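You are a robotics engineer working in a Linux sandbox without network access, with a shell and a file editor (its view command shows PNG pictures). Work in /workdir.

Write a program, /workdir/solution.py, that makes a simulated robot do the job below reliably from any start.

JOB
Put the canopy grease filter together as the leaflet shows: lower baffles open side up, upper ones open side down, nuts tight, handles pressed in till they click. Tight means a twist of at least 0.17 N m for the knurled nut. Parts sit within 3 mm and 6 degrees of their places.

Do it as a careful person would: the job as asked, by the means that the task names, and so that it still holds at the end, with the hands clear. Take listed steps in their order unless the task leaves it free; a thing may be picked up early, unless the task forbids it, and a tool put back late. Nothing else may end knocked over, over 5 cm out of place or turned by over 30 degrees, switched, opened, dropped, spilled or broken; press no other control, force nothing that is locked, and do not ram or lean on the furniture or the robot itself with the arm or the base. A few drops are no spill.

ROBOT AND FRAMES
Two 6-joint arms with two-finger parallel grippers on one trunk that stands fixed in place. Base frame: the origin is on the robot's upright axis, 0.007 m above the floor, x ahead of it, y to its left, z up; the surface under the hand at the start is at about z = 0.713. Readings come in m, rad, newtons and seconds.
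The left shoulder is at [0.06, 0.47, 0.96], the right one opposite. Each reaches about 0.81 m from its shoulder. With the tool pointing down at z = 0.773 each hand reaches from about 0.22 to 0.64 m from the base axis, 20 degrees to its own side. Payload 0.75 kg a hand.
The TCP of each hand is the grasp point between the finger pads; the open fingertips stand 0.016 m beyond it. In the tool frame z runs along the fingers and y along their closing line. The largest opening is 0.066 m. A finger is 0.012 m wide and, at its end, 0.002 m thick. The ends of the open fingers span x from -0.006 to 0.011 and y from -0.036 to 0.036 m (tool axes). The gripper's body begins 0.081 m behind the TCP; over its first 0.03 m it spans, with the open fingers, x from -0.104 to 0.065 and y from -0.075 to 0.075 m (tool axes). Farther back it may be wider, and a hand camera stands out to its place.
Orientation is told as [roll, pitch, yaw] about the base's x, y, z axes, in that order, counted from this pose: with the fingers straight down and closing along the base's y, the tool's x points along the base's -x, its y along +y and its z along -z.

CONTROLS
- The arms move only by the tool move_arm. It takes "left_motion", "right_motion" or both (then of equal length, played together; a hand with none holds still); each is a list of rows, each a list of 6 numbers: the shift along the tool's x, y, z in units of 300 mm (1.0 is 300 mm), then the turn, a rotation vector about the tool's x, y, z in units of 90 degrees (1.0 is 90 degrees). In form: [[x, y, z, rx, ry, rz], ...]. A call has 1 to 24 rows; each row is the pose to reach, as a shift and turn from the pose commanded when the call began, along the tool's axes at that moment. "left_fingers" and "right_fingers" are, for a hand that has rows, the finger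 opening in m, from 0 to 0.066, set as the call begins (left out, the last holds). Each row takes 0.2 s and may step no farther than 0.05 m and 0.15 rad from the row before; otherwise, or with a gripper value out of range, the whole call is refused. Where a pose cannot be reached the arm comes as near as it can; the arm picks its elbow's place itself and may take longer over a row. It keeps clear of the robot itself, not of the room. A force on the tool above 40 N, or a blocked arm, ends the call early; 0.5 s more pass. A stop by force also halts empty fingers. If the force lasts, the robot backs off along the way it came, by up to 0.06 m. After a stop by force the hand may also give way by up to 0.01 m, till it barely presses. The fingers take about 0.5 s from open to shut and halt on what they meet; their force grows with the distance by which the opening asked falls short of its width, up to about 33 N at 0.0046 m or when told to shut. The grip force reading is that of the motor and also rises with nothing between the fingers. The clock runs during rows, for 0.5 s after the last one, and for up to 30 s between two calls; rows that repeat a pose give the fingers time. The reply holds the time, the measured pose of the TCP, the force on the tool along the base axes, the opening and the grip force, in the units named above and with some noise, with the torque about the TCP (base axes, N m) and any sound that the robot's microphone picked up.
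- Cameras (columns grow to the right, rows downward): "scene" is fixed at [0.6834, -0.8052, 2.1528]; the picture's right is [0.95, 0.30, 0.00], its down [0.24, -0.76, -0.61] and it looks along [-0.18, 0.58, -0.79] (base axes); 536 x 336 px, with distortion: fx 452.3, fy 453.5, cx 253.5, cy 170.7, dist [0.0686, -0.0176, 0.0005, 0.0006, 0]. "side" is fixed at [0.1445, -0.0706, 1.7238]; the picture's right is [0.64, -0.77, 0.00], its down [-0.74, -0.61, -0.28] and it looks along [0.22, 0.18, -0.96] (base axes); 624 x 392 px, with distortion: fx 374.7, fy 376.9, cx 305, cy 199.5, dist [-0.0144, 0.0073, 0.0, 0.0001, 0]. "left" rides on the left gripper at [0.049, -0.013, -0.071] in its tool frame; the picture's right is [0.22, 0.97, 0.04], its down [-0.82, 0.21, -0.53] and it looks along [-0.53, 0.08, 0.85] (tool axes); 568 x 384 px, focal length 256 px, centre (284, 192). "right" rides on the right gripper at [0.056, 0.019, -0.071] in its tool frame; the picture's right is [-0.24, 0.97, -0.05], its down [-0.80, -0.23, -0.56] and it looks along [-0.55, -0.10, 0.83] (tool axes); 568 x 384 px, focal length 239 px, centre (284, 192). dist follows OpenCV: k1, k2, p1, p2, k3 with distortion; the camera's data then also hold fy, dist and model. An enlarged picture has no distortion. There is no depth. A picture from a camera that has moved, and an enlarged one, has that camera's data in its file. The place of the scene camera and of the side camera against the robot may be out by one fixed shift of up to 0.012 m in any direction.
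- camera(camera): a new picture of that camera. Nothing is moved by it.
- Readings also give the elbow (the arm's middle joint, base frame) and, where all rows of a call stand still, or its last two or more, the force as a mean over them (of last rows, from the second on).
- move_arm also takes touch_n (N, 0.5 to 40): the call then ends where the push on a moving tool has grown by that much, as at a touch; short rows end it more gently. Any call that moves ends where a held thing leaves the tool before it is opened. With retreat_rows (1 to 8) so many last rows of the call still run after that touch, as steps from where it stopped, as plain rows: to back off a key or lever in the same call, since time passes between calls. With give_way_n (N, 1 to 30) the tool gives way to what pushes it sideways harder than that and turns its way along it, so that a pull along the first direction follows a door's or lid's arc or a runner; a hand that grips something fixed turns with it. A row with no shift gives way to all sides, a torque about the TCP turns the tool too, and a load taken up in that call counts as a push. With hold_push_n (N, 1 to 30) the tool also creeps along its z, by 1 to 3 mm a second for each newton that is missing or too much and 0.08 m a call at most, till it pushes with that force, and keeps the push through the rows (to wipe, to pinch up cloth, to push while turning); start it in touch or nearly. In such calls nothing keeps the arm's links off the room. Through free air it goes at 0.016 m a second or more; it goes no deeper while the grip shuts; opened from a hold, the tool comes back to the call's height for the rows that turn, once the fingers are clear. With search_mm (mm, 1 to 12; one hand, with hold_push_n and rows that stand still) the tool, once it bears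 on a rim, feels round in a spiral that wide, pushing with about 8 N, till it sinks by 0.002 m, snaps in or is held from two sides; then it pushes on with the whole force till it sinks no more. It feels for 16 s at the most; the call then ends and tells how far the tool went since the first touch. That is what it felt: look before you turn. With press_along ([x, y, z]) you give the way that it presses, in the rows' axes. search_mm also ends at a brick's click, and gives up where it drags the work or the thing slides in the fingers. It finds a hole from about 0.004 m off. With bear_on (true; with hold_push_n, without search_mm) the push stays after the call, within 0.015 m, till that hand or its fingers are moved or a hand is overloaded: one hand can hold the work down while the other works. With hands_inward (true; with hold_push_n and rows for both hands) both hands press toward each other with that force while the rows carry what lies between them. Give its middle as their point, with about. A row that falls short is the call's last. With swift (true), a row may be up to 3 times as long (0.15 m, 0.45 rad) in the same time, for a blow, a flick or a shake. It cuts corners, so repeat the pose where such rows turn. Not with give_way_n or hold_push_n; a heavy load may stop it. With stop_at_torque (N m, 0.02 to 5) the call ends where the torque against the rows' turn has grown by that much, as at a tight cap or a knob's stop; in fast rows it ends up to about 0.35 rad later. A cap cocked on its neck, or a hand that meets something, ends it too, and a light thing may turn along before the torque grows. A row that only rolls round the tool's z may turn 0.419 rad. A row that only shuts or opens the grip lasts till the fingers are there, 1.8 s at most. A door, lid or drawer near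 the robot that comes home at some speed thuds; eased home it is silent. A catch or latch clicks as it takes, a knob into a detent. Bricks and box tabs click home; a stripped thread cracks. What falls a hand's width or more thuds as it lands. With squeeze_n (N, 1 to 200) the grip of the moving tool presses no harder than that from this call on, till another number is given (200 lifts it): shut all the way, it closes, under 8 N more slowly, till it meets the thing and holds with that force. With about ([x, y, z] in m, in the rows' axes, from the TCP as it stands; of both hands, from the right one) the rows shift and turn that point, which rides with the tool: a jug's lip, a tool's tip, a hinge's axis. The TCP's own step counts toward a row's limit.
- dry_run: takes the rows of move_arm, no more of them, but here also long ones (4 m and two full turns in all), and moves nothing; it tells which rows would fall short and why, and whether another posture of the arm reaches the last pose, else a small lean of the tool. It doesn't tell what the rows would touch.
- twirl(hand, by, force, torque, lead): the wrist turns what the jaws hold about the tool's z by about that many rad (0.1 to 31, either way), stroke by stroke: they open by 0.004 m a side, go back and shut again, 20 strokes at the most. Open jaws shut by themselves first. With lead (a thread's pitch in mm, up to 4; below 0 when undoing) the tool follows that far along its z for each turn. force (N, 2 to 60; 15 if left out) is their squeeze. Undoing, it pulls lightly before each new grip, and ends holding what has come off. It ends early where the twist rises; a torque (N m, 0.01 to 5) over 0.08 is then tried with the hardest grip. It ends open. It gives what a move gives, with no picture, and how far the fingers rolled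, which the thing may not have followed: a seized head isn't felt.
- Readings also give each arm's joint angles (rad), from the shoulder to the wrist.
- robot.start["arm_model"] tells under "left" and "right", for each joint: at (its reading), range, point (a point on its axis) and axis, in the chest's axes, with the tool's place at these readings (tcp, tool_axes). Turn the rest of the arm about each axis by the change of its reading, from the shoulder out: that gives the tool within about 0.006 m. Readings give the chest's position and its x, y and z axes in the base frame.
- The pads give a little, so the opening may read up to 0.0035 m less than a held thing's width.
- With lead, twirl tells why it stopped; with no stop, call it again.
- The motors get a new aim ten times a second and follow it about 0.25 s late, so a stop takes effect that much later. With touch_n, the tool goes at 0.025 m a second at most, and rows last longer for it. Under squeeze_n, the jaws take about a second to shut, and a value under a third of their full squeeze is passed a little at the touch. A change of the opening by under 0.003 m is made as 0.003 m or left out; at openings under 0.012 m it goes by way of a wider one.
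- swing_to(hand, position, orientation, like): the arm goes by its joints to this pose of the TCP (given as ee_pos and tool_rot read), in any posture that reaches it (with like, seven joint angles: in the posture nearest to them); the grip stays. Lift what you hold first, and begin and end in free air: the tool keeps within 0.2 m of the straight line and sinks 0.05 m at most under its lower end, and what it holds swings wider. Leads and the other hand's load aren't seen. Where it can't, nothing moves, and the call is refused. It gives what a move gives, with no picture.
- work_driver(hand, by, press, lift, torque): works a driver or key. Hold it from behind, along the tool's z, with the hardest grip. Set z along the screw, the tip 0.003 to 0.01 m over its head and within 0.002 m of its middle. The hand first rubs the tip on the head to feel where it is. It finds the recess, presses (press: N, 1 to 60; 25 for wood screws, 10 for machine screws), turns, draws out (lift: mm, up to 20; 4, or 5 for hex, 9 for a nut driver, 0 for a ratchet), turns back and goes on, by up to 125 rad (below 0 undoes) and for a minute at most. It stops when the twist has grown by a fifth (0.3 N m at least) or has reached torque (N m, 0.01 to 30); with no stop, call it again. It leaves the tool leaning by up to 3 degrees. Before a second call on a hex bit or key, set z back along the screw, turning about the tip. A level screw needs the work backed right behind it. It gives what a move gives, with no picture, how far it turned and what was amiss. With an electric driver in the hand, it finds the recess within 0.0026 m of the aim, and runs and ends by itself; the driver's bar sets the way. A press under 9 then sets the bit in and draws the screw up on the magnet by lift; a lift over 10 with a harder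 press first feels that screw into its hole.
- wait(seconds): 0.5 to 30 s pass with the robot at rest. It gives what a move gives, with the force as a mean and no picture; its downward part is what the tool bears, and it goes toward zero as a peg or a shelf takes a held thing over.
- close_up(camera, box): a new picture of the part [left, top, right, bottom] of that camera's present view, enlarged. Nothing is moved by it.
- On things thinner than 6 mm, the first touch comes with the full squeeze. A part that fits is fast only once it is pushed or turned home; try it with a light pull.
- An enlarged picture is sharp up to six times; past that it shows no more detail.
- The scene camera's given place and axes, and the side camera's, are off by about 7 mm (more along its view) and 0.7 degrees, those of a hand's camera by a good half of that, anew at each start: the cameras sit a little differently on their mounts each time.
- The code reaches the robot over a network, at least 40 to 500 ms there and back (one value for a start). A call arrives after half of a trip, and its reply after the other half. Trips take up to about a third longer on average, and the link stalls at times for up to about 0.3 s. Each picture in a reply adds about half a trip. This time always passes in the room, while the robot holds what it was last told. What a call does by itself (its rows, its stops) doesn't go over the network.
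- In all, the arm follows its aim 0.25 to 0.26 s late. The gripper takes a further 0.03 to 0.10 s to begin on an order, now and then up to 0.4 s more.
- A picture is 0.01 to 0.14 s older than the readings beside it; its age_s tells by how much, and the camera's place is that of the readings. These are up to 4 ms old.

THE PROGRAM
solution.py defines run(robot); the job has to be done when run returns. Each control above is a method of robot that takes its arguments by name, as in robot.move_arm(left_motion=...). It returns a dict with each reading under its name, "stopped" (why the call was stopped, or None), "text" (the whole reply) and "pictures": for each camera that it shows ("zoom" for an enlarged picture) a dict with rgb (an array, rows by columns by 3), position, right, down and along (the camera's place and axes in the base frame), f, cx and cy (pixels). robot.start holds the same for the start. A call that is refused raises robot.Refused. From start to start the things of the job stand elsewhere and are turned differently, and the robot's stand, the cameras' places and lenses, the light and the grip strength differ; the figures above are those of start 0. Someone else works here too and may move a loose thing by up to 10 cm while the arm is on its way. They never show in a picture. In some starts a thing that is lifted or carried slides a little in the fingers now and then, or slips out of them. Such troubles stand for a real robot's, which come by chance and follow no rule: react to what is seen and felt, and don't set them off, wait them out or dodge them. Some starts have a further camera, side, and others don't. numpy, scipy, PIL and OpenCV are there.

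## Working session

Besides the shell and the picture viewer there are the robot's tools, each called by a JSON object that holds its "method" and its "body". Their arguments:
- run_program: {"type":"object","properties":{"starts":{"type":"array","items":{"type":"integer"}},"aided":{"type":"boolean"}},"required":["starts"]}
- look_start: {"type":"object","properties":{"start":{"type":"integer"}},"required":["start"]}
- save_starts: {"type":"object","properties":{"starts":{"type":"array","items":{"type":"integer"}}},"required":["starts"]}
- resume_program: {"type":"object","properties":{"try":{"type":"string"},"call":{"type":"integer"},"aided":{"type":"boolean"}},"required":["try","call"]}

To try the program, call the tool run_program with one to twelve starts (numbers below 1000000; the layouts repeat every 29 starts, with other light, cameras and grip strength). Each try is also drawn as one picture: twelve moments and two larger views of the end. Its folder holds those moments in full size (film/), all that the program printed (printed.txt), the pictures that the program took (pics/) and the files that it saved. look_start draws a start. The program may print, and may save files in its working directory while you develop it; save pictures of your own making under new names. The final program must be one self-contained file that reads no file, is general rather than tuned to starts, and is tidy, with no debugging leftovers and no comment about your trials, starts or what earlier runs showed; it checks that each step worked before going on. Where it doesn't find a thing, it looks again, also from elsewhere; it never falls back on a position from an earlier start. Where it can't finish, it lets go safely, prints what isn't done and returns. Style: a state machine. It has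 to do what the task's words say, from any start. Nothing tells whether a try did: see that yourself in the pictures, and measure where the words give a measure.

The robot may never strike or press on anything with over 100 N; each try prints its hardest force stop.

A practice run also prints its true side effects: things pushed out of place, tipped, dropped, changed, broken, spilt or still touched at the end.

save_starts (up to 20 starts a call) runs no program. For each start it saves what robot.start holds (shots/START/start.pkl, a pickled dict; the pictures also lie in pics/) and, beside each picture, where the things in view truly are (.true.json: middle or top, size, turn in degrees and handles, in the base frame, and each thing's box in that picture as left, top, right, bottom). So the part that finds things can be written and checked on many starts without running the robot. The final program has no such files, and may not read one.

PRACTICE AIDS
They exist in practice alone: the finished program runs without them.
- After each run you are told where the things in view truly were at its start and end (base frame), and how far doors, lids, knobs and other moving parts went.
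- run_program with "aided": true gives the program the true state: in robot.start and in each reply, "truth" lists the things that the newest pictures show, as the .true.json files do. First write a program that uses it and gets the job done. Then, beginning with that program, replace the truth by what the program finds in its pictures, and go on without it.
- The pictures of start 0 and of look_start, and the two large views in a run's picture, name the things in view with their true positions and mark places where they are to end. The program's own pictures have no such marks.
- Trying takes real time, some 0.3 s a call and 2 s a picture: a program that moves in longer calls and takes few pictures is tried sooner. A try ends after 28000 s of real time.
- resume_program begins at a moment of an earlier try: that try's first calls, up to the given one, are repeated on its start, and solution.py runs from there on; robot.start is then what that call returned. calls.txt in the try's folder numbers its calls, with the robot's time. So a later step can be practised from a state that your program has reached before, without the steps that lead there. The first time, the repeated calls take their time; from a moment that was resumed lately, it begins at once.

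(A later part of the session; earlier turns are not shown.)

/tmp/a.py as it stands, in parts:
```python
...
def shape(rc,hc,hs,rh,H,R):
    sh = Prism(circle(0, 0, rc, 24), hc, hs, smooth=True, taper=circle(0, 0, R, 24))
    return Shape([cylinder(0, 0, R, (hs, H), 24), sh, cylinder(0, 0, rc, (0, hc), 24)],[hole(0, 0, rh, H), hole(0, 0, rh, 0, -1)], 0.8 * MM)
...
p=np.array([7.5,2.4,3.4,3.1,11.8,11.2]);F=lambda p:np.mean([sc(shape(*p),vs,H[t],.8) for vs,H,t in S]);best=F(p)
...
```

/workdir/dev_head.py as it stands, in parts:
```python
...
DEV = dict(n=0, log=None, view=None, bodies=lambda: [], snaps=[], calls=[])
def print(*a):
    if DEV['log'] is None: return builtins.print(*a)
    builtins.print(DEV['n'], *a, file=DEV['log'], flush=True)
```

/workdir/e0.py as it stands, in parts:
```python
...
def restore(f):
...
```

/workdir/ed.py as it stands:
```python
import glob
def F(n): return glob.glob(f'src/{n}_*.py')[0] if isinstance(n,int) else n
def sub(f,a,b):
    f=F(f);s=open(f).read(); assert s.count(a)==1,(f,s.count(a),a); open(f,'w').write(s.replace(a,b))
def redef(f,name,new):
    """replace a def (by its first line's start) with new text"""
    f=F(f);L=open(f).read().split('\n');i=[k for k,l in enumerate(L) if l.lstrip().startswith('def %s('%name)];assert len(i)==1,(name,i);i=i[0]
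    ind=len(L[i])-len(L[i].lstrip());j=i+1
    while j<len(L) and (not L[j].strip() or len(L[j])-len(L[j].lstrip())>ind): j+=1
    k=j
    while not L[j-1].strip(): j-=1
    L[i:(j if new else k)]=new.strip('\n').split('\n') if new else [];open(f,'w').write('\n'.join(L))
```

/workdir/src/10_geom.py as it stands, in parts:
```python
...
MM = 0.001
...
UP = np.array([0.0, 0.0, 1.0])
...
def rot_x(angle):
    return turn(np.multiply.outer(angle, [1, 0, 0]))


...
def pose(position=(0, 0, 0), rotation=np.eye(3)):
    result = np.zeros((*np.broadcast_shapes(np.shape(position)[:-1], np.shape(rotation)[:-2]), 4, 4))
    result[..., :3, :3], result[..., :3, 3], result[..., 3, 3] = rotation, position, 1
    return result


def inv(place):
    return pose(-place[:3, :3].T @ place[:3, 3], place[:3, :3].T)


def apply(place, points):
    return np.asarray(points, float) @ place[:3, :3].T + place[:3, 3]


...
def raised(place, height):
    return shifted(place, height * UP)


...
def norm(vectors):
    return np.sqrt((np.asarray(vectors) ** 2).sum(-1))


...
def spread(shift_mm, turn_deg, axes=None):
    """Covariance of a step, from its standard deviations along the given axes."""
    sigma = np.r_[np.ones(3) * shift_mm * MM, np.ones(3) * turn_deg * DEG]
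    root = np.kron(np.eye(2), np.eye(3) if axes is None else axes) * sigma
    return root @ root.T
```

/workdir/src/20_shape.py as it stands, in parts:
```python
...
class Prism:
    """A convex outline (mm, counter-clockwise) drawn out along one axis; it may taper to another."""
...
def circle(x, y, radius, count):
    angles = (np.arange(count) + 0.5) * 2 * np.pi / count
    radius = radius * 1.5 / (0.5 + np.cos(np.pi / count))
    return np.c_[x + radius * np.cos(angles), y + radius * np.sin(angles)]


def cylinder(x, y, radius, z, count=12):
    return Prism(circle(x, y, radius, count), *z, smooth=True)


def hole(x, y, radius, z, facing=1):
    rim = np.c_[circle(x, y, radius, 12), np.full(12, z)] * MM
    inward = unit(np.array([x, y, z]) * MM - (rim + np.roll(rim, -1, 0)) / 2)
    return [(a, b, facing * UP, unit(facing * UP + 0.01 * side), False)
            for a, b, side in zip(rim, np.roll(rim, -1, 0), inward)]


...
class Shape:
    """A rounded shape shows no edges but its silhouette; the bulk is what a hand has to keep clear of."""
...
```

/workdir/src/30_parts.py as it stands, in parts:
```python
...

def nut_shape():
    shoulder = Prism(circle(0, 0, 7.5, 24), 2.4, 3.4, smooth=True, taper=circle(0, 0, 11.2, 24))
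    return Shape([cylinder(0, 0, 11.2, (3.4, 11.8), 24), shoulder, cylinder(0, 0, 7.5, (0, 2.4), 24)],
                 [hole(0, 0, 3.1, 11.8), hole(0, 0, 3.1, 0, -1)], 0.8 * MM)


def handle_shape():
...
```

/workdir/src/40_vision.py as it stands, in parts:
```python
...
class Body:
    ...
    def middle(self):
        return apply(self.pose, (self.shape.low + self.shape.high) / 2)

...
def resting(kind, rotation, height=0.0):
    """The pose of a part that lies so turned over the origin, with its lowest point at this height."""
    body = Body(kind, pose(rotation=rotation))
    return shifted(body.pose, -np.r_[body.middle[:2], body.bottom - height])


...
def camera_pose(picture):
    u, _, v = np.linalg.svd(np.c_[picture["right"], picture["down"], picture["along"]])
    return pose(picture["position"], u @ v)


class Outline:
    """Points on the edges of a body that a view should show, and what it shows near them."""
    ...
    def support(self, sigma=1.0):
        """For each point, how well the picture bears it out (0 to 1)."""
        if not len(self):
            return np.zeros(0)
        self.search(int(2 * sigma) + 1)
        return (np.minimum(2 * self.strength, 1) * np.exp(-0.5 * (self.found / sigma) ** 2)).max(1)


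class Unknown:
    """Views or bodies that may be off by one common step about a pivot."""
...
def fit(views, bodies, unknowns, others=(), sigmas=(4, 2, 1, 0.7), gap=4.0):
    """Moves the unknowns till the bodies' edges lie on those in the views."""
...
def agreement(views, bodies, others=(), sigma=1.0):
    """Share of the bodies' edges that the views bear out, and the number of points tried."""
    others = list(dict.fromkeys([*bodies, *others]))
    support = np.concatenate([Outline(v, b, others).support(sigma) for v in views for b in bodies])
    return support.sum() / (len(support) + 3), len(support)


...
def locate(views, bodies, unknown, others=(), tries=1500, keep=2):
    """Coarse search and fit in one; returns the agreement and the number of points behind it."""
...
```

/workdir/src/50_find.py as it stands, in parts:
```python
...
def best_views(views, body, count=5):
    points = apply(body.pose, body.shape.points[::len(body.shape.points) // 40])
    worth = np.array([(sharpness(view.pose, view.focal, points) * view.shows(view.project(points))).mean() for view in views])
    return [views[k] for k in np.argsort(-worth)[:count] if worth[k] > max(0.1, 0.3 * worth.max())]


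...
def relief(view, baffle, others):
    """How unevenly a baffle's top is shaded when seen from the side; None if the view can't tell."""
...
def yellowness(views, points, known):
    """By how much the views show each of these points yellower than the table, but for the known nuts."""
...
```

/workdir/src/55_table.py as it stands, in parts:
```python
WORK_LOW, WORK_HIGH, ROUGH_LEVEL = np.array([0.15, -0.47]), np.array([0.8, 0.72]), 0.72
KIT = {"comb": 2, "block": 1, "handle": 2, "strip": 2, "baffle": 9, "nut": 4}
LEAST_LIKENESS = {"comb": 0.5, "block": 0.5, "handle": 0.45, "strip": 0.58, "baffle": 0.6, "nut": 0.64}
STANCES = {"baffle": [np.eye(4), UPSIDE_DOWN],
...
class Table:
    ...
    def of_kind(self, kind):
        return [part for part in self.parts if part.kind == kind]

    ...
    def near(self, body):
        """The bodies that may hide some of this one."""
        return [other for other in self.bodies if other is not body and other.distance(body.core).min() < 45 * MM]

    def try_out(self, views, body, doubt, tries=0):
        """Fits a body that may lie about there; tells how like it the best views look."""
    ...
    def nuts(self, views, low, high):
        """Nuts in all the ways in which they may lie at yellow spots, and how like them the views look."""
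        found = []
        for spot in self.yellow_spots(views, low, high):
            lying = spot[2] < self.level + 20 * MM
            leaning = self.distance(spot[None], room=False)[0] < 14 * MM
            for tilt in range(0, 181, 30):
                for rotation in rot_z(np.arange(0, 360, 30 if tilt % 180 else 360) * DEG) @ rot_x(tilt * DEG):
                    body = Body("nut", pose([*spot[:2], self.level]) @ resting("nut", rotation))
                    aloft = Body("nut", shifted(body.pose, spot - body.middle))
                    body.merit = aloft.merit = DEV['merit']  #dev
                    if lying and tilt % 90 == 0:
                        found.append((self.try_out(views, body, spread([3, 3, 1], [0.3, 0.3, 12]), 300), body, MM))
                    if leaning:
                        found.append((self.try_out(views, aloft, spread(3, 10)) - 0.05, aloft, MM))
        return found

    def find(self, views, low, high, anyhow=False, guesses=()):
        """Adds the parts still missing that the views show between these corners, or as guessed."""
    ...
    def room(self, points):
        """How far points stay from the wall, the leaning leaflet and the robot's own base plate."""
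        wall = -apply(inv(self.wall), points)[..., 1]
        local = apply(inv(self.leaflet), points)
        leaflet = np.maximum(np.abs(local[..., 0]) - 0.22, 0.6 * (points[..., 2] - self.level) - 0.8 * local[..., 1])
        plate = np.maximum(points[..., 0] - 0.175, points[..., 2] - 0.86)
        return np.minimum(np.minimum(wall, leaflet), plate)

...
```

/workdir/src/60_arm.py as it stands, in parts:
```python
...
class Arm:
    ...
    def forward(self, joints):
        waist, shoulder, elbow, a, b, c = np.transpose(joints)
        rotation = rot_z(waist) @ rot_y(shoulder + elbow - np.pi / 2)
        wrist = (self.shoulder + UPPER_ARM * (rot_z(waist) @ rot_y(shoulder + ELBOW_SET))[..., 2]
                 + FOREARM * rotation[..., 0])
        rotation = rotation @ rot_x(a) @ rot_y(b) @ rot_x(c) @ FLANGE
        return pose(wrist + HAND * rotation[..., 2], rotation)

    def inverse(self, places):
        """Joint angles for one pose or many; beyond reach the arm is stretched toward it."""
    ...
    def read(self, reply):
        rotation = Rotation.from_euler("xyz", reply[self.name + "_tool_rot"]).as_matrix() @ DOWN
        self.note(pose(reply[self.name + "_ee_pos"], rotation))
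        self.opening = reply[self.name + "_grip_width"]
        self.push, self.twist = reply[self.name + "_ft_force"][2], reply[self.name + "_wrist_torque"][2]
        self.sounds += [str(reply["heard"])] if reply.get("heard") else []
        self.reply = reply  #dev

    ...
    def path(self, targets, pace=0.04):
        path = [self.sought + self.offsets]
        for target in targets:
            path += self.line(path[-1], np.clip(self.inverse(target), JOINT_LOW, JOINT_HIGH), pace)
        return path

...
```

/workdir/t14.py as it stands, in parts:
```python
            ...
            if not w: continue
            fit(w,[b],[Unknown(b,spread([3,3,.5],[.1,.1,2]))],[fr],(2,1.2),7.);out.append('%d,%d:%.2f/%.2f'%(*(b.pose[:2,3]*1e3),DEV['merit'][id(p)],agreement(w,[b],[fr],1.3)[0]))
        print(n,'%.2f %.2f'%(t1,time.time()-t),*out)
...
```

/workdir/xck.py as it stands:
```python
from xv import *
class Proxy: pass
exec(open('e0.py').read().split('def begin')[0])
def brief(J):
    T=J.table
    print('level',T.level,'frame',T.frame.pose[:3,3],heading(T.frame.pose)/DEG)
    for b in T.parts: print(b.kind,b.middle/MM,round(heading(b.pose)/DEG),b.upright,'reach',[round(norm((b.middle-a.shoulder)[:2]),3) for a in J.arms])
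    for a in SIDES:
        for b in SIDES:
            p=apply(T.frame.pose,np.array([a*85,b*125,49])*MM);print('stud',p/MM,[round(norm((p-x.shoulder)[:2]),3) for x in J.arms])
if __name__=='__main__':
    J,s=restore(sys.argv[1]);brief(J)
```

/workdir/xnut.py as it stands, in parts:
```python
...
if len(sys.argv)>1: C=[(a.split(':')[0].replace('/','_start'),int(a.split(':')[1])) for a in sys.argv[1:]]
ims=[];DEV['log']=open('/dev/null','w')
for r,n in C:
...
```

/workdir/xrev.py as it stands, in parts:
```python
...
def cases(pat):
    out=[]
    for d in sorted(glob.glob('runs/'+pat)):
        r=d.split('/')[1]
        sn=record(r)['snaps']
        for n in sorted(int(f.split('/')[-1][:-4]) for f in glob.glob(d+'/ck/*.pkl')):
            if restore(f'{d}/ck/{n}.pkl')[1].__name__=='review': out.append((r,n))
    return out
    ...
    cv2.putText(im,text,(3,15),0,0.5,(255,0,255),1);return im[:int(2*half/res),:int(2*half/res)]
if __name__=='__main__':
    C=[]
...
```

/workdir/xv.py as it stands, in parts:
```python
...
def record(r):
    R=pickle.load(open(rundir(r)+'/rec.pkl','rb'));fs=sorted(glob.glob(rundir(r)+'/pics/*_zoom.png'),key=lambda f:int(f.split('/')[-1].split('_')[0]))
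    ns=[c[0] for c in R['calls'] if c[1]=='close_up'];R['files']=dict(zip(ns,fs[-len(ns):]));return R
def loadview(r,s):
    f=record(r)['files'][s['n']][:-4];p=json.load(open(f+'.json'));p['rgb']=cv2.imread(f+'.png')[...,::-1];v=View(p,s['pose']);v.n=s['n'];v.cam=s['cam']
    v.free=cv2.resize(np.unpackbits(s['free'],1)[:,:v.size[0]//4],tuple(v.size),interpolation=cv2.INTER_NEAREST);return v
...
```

```bash
cd /workdir && cat > /tmp/b.py <<'E'
import sys;sys.path.insert(0,'.')
from xrev import *
from xcrop import vcrops
exec('def shape'+open('/tmp/a.py').read().split('def shape')[1].split('def sc')[0])
S=[]
for s in (4,6,8,13):
    r='028_start%d'%s;sn=[x for x in record(r)['snaps'] if x['tag']=='nut']
    for l in open(f'runs/{r}/log.txt'):
        if ' tight ' in l:
            x=[x for x in sn if x['n']<int(l.split()[0])][-1];v=loadview(r,x);P=min([p for k,p in x['bodies'] if k=='nut'],key=lambda p:norm(p[:3,3]-v.pose[:3,3]))
            S.append((v,P,x['bodies'][0][1]))
def sc(sh,z=False):
    o=[]
    for v,P,F in S:
        b=Body('nut',raised(P,.0118-sh.high[2]),sh);fit([v],[b],[Unknown(b,spread([1,1,.7],.1),b.middle)],(),(4,2,1.2,.8),3.);o.append((agreement([v],[b],(),1.2)[0],(b.pose[2,3]+sh.high[2]-F[2,3])/MM,(P[2,3]-F[2,3])/MM))
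    return np.array(o) if z else np.mean(o,0)[0]
for R in (11,11.2,11.4):
  for t in (8,9,10,11): print(R,t,[sc(shape(7.5,12.5-t,13-t,rh,13,R),1).mean(0) for rh in (2.9,3.2)])
sh=shape(7.5,3,3.8,3.1,13,11.2);print(sc(sh,1).T)
E
python /tmp/b.py 2>&1 | sed 's/array//g'
```

```text
11 8 [([ 0.61, 57.74, 45.09]), ([ 0.64, 57.61, 45.09])]
11 9 [([ 0.65, 59.05, 45.09]), ([ 0.64, 58.75, 45.09])]
11 10 [([ 0.69, 59.22, 45.09]), ([ 0.69, 59.29, 45.09])]
11 11 [([ 0.7 , 58.37, 45.09]), ([ 0.71, 58.41, 45.09])]
11.2 8 [([ 0.66, 58.12, 45.09]), ([ 0.66, 57.85, 45.09])]
11.2 9 [([ 0.73, 59.34, 45.09]), ([ 0.71, 59.28, 45.09])]
11.2 10 [([ 0.71, 58.56, 45.09]), ([ 0.71, 58.57, 45.09])]
11.2 11 [([ 0.71, 57.57, 45.09]), ([ 0.72, 57.6 , 45.09])]
11.4 8 [([ 0.71, 58.45, 45.09]), ([ 0.7 , 58.15, 45.09])]
11.4 9 [([ 0.75, 58.38, 45.09]), ([ 0.73, 58.37, 45.09])]
11.4 10 [([ 0.72, 57.73, 45.09]), ([ 0.72, 57.78, 45.09])]
11.4 11 [([ 0.7 , 56.81, 45.09]), ([ 0.72, 56.84, 45.09])]
[[ 0.69  0.74  0.62  0.67  0.71  0.72  0.73  0.74  0.73  0.7   0.74  0.72  0.7   0.74]
 [58.16 58.92 59.23 59.42 57.86 61.49 57.86 58.83 58.85 60.42 59.89 58.3  60.31 58.55]
 [43.97 44.86 45.68 45.12 43.85 47.33 44.18 44.68 44.53 46.6  45.57 44.25 46.21 44.42]]
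```

```bash
cd /workdir && cat > /tmp/p.py <<'E'
import sys;sys.path.insert(0,'.')
from ed import *
redef(30,'nut_shape','''
def nut_shape():
    shoulder = Prism(circle(0, 0, 7.7, 24), 2.8, 3.6, smooth=True, taper=circle(0, 0, 11.25, 24))
    return Shape([cylinder(0, 0, 11.25, (3.6, 13.3), 24), shoulder, cylinder(0, 0, 7.7, (0, 2.8), 24)],
                 [hole(0, 0, 2.9, 13.3), hole(0, 0, 2.9, 0, -1)], 0.8 * MM)
''')
sub(55,"found.append((self.try_out(views, body, spread([3, 3, 1], [0.3, 0.3, 12]), 300), body, MM))","found.append((self.try_out(views, body, spread([3, 3, 1], [0.3, 0.3, 12]), 300) - 0.11 * (tilt == 0), body, MM))")
sub(55,"spread(3, 10)) - 0.05, aloft","spread(3, 10)) - 0.05 - 0.11 * (tilt < 45), aloft")
sub(55,'"nut": 0.64','"nut": 0.52')
E
python /tmp/p.py; ls runs | sed 's/_start/ /' | awk '{a[$1]=a[$1]" "$2} END{for(k in a) print k,a[k]}' | sort | tail -16; cat > xsn.py <<'E'
from xrev import *
DEV['log']=open('/dev/null','w')
def surveys(pat):
    seen=set()
    for d in sorted(glob.glob('runs/'+pat))[::-1]:
        r=d[5:]
        if r[4:] in seen or not glob.glob(d+'/ck/*') or 'resume' in open(d+'/log.txt').read(200): continue
        seen.add(r[4:]);n=min(int(f.split('/')[-1][:-4]) for f in glob.glob(d+'/ck/*.pkl'))
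        try: J,_=restore(f'{d}/ck/{n}.pkl')
        except Exception as e: continue
        vs=[]
        for s in record(r)['snaps']:
            if s['n']<=n and s['cam']!='fixed':
                v=loadview(r,s);a=getattr(J,s['cam'])
                if v.focal<1.2*a.lens.focal:
                    p=json.load(open(record(r)['files'][s['n']][:-4]+'.json'));v.pose=a.forward(a.inverse(camera_pose(p)@inv(a.told_mount))+a.offsets)@a.mount;vs.append(v)
        yield r,J,vs
if __name__=='__main__':
  for r,J,vs in surveys(sys.argv[1]):
    T=J.table;old=T.of_kind('nut')
    for p in old: T.parts.remove(p)
    t=time.time();T.find(vs,WORK_LOW,WORK_HIGH);f=DEV['found']
    def best(p,up): return max([s for s,b,_ in f if norm(b.middle-p.middle)<.01 and b.upright==up],default=0)
    builtins.print(r,'%.0fs'%(time.time()-t),' '.join('%.2f/%.2f'%(best(p,1),best(p,0)) for p in old),'false %.2f %.2f'%max([(s,b.merit) for s,b,_ in f if min(norm(b.middle-p.middle) for p in old)>.015],default=(0,0)))
E
python xsn.py '0[12]*'
```

```text
013  29 30 31 33 34 35 37 38 39 40 44 46
015  0 10 13 3 5 7
020  10
022  10
023  10
024  0 1 10 13 2 3 5 7
025  7
026  10
027  7
028  0 1 11 13 15 2 3 4 5 6 8 9
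029  11
028_start9 5s 0.77/0.61 0.71/0.58 0.74/0.61 0.73/0.63 false 0.38 0.16
028_start8 5s 0.81/0.62 0.78/0.63 0.75/0.65 0.74/0.69 false 0.33 0.09
028_start6 7s 0.77/0.66 0.78/0.66 0.77/0.64 0.62/0.53 false 0.61 0.11
028_start5 6s 0.75/0.62 0.79/0.65 0.77/0.41 0.70/0.64 false 0.44 0.12
028_start4 5s 0.00/0.00 0.77/0.63 0.71/0.58 0.69/0.55 false 0.37 0.22
028_start3 5s 0.73/0.65 0.77/0.61 0.76/0.64 0.00/0.00 false 0.41 0.18
028_start2 4s 0.79/0.60 0.77/0.63 0.75/0.63 0.75/0.61 false 0.31 0.17
028_start15 6s 0.78/0.69 0.73/0.62 0.75/0.62 0.72/0.62 false 0.39 0.15
028_start13 5s 0.77/0.62 0.80/0.64 0.77/0.62 0.75/0.61 false 0.42 0.13
028_start11 5s 0.82/0.68 0.82/0.61 0.79/0.64 0.82/0.65 false 0.37 0.12
028_start1 6s 0.78/0.62 0.78/0.63 0.73/0.59 0.75/0.62 false 0.57 0.12
028_start0 6s 0.81/0.62 0.81/0.60 0.78/0.65 0.79/0.63 false 0.54 0.16
024_start7 7s 0.78/0.65 0.77/0.66 0.70/0.55 0.71/0.66 false 0.64 0.20
024_start10 5s 0.79/0.65 0.74/0.64 0.73/0.63 0.75/0.63 false 0.34 0.12
```

```bash
cd /workdir && cat > /tmp/a.py <<'E'
import sys;sys.path.insert(0,'.')
from xsn import *
for pat in ('028_start[346]','024_start7'):
  for r,J,vs in surveys(pat):
    T=J.table;old=T.of_kind('nut')
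    for p in old: T.parts.remove(p)
    P=np.array([p.middle+.002*UP for p in old]);builtins.print(r,yellowness(vs,P,[]),T.room(P)/MM)
    T.find(vs,WORK_LOW,WORK_HIGH);f=DEV['found']
    s,b,_=max([x for x in f if min(norm(x[1].middle-p.middle) for p in old)>.015],key=lambda x:x[0]);builtins.print('  false',round(s,2),(b.middle-T.level*UP)/MM,b.pose[2,2].round(2),(T.room(b.middle)/MM).round(),(min(norm(b.middle-p.middle) for p in old)/MM).round(),[o.kind for o in T.near(b)])
E
python /tmp/a.py
```

```text
028_start6 [0.23 0.2  0.24 0.23] [82.85 48.32 87.92 47.42]
  false 0.61 [534.61 149.29  28.84] 0.64 121.0 40.0 ['frame', 'nut']
028_start4 [0.19 0.22 0.23 0.27] [ 61.52  99.15  37.05 193.26]
  false 0.37 [ 186.03 -222.01   11.64] 0.0 11.0 435.0 ['baffle']
028_start3 [0.17 0.21 0.17 0.12] [79.03 84.96 51.79 45.09]
  false 0.41 [186.33   7.86  10.56] -0.0 11.0 331.0 ['baffle']
024_start7 [0.25 0.25 0.23 0.18] [51.99 80.81 96.85 41.28]
  false 0.64 [503.5  273.46  28.39] 0.55 130.0 35.0 ['frame', 'nut']
```

```bash
cd /workdir && cat > /tmp/a.py <<'E'
import sys;sys.path.insert(0,'.')
from xrev import *
for s in (6,15,13,4,8,3):
    r='028_start%d'%s;sn=[x for x in record(r)['snaps'] if x['tag']=='pick'];out=[]
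    for l in open(f'runs/{r}/log.txt'):
        w=l.split()
        if w[1]=='take' and w[3]=='nut':
            x=[x for x in sn if x['n']<int(w[0])][-1];v=loadview(r,x);P=min([p for k,p in x['bodies'] if k=='nut'],key=lambda p:norm(p[:3,3]-apply(v.pose,[0,0,.13])))
            o=[]
            for t in (0,np.pi):
                b=Body('nut',pose([*Body('nut',P).middle[:2],x['bodies'][0][1][2,3]])@resting('nut',rot_x(t)));locate([v],[b],Unknown(b,spread([2.5,2.5,1.5],.3),b.middle),(),500)
                O=Outline(v,b,(),2.0);sp=O.support(1.0);ring=np.abs(norm(O.local[:,:2])-.0077)<.0005
                o.append(sp.mean())
            out.append('%s:%.2f/%.2f/%.2f'%(w[0],*o,sp[ring].mean()))
    print(s,*out[:14])
E
python /tmp/a.py
```

```text
6 503:0.94/0.66/0.08 527:0.81/0.47/0.07 544:0.79/0.50/0.06 558:0.89/0.54/0.06 576:0.88/0.51/0.04 600:0.86/0.52/0.03 694:0.89/0.52/0.02 726:0.67/0.78/0.77 746:0.62/0.77/0.79 763:0.51/0.76/0.79 781:0.55/0.77/0.75 797:0.57/0.76/0.78 816:0.51/0.73/0.70 832:0.50/0.76/0.76
15 469:0.83/0.58/0.04 502:0.84/0.53/0.11 594:0.84/0.49/0.01 623:0.77/0.81/0.86 642:0.72/0.76/0.77 656:0.88/0.59/0.09 674:0.65/0.74/0.67 691:0.68/0.76/0.67 704:0.69/0.83/0.83 719:0.71/0.79/0.74 810:0.84/0.48/0.02 902:0.80/0.63/0.21 919:0.85/0.65/0.35 934:0.81/0.60/0.17
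13 503:0.88/0.53/0.06 589:0.87/0.65/0.25 678:0.90/0.62/0.09 694:0.87/0.57/0.03 717:0.87/0.56/0.08 731:0.89/0.55/0.07 805:0.84/0.54/0.08 821:0.88/0.58/0.04 836:0.88/0.60/0.10 916:0.35/0.33/0.41 1142:0.24/0.31/0.31
4 72:0.85/0.47/0.00 701:0.84/0.49/0.00 787:0.78/0.48/0.04 803:0.81/0.59/0.07 900:0.86/0.55/0.17 916:0.85/0.51/0.02 1001:0.82/0.66/0.14 1016:0.81/0.49/0.01
8 73:0.89/0.55/0.11 496:0.88/0.55/0.11 578:0.87/0.59/0.12 684:0.81/0.53/0.18 699:0.88/0.53/0.08 805:0.80/0.46/0.15 820:0.88/0.60/0.13
3 408:0.89/0.56/0.02 491:0.90/0.58/0.02 599:0.32/0.35/0.53 621:0.79/0.56/0.05 655:0.80/0.60/0.18 672:0.87/0.54/0.03 687:0.85/0.55/0.02 701:0.81/0.58/0.09 719:0.89/0.56/0.01 732:0.82/0.56/0.07 749:0.84/0.55/0.02 766:0.89/0.55/0.01 783:0.82/0.61/0.17 796:0.84/0.57/0.07
```

```bash
cd /workdir && cat > /tmp/a.py <<'E'
import sys;sys.path.insert(0,'.')
from xsn import *
A={0:[],1:[]}
for r,J,vs in surveys('0[12]*'):
    T=J.table;o={0:[],1:[]}
    for b in T.of_kind('baffle'):
        R=[x for x in (relief(v,b,T.near(b)) for v in best_views(vs,b,10)) if x is not None];A[b.upright]+=R
        o[b.upright].append((round(float(np.quantile(R,.25)),2) if R else -1,len(R)))
    builtins.print(r,'down',sorted(o[0])[-2:],'up',sorted(o[1])[:2],min(n for k in o for _,n in o[k]))
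for k in A: builtins.print(k,len(A[k]),np.quantile(A[k],[0,.02,.05,.1,.25,.5,.75,.9,.95,.98,1]))
E
python /tmp/a.py
```

```text
028_start9 down [(0.01, 2), (0.03, 1)] up [(-1, 0), (0.21, 2)] 0
028_start8 down [(0.02, 2), (0.02, 3)] up [(0.14, 3), (0.18, 5)] 2
028_start6 down [(0.0, 1), (0.02, 9)] up [(0.22, 3), (0.28, 1)] 0
028_start5 down [(0.02, 5), (0.03, 1)] up [(0.18, 3), (0.21, 2)] 0
028_start4 down [(0.01, 2), (0.01, 3)] up [(0.19, 1), (0.21, 3)] 0
028_start3 down [(0.02, 1), (0.05, 2)] up [(0.26, 1), (0.28, 3)] 0
028_start2 down [(0.01, 2), (0.01, 6)] up [(0.14, 2), (0.22, 6)] 0
028_start15 down [(0.01, 2), (0.03, 1)] up [(-1, 0), (0.11, 1)] 0
028_start13 down [(0.03, 1), (0.08, 1)] up [(0.17, 3), (0.22, 4)] 0
028_start11 down [(0.01, 3), (0.02, 3)] up [(0.15, 3), (0.17, 1)] 0
028_start1 down [(0.01, 6), (0.02, 2)] up [(0.18, 3), (0.21, 4)] 0
028_start0 down [(0.03, 3), (0.04, 3)] up [(0.15, 1), (0.19, 3)] 0
024_start7 down [(0.01, 1), (0.01, 4)] up [(-1, 0), (0.21, 1)] 0
024_start10 down [(0.01, 2), (0.02, 1)] up [(0.18, 1), (0.22, 3)] 0
0 93 [0.   0.   0.   0.01 0.01 0.02 0.03 0.04 0.05 0.06 0.14]
1 193 [0.11 0.13 0.15 0.17 0.21 0.28 0.43 0.56 0.6  0.63 0.68]
```

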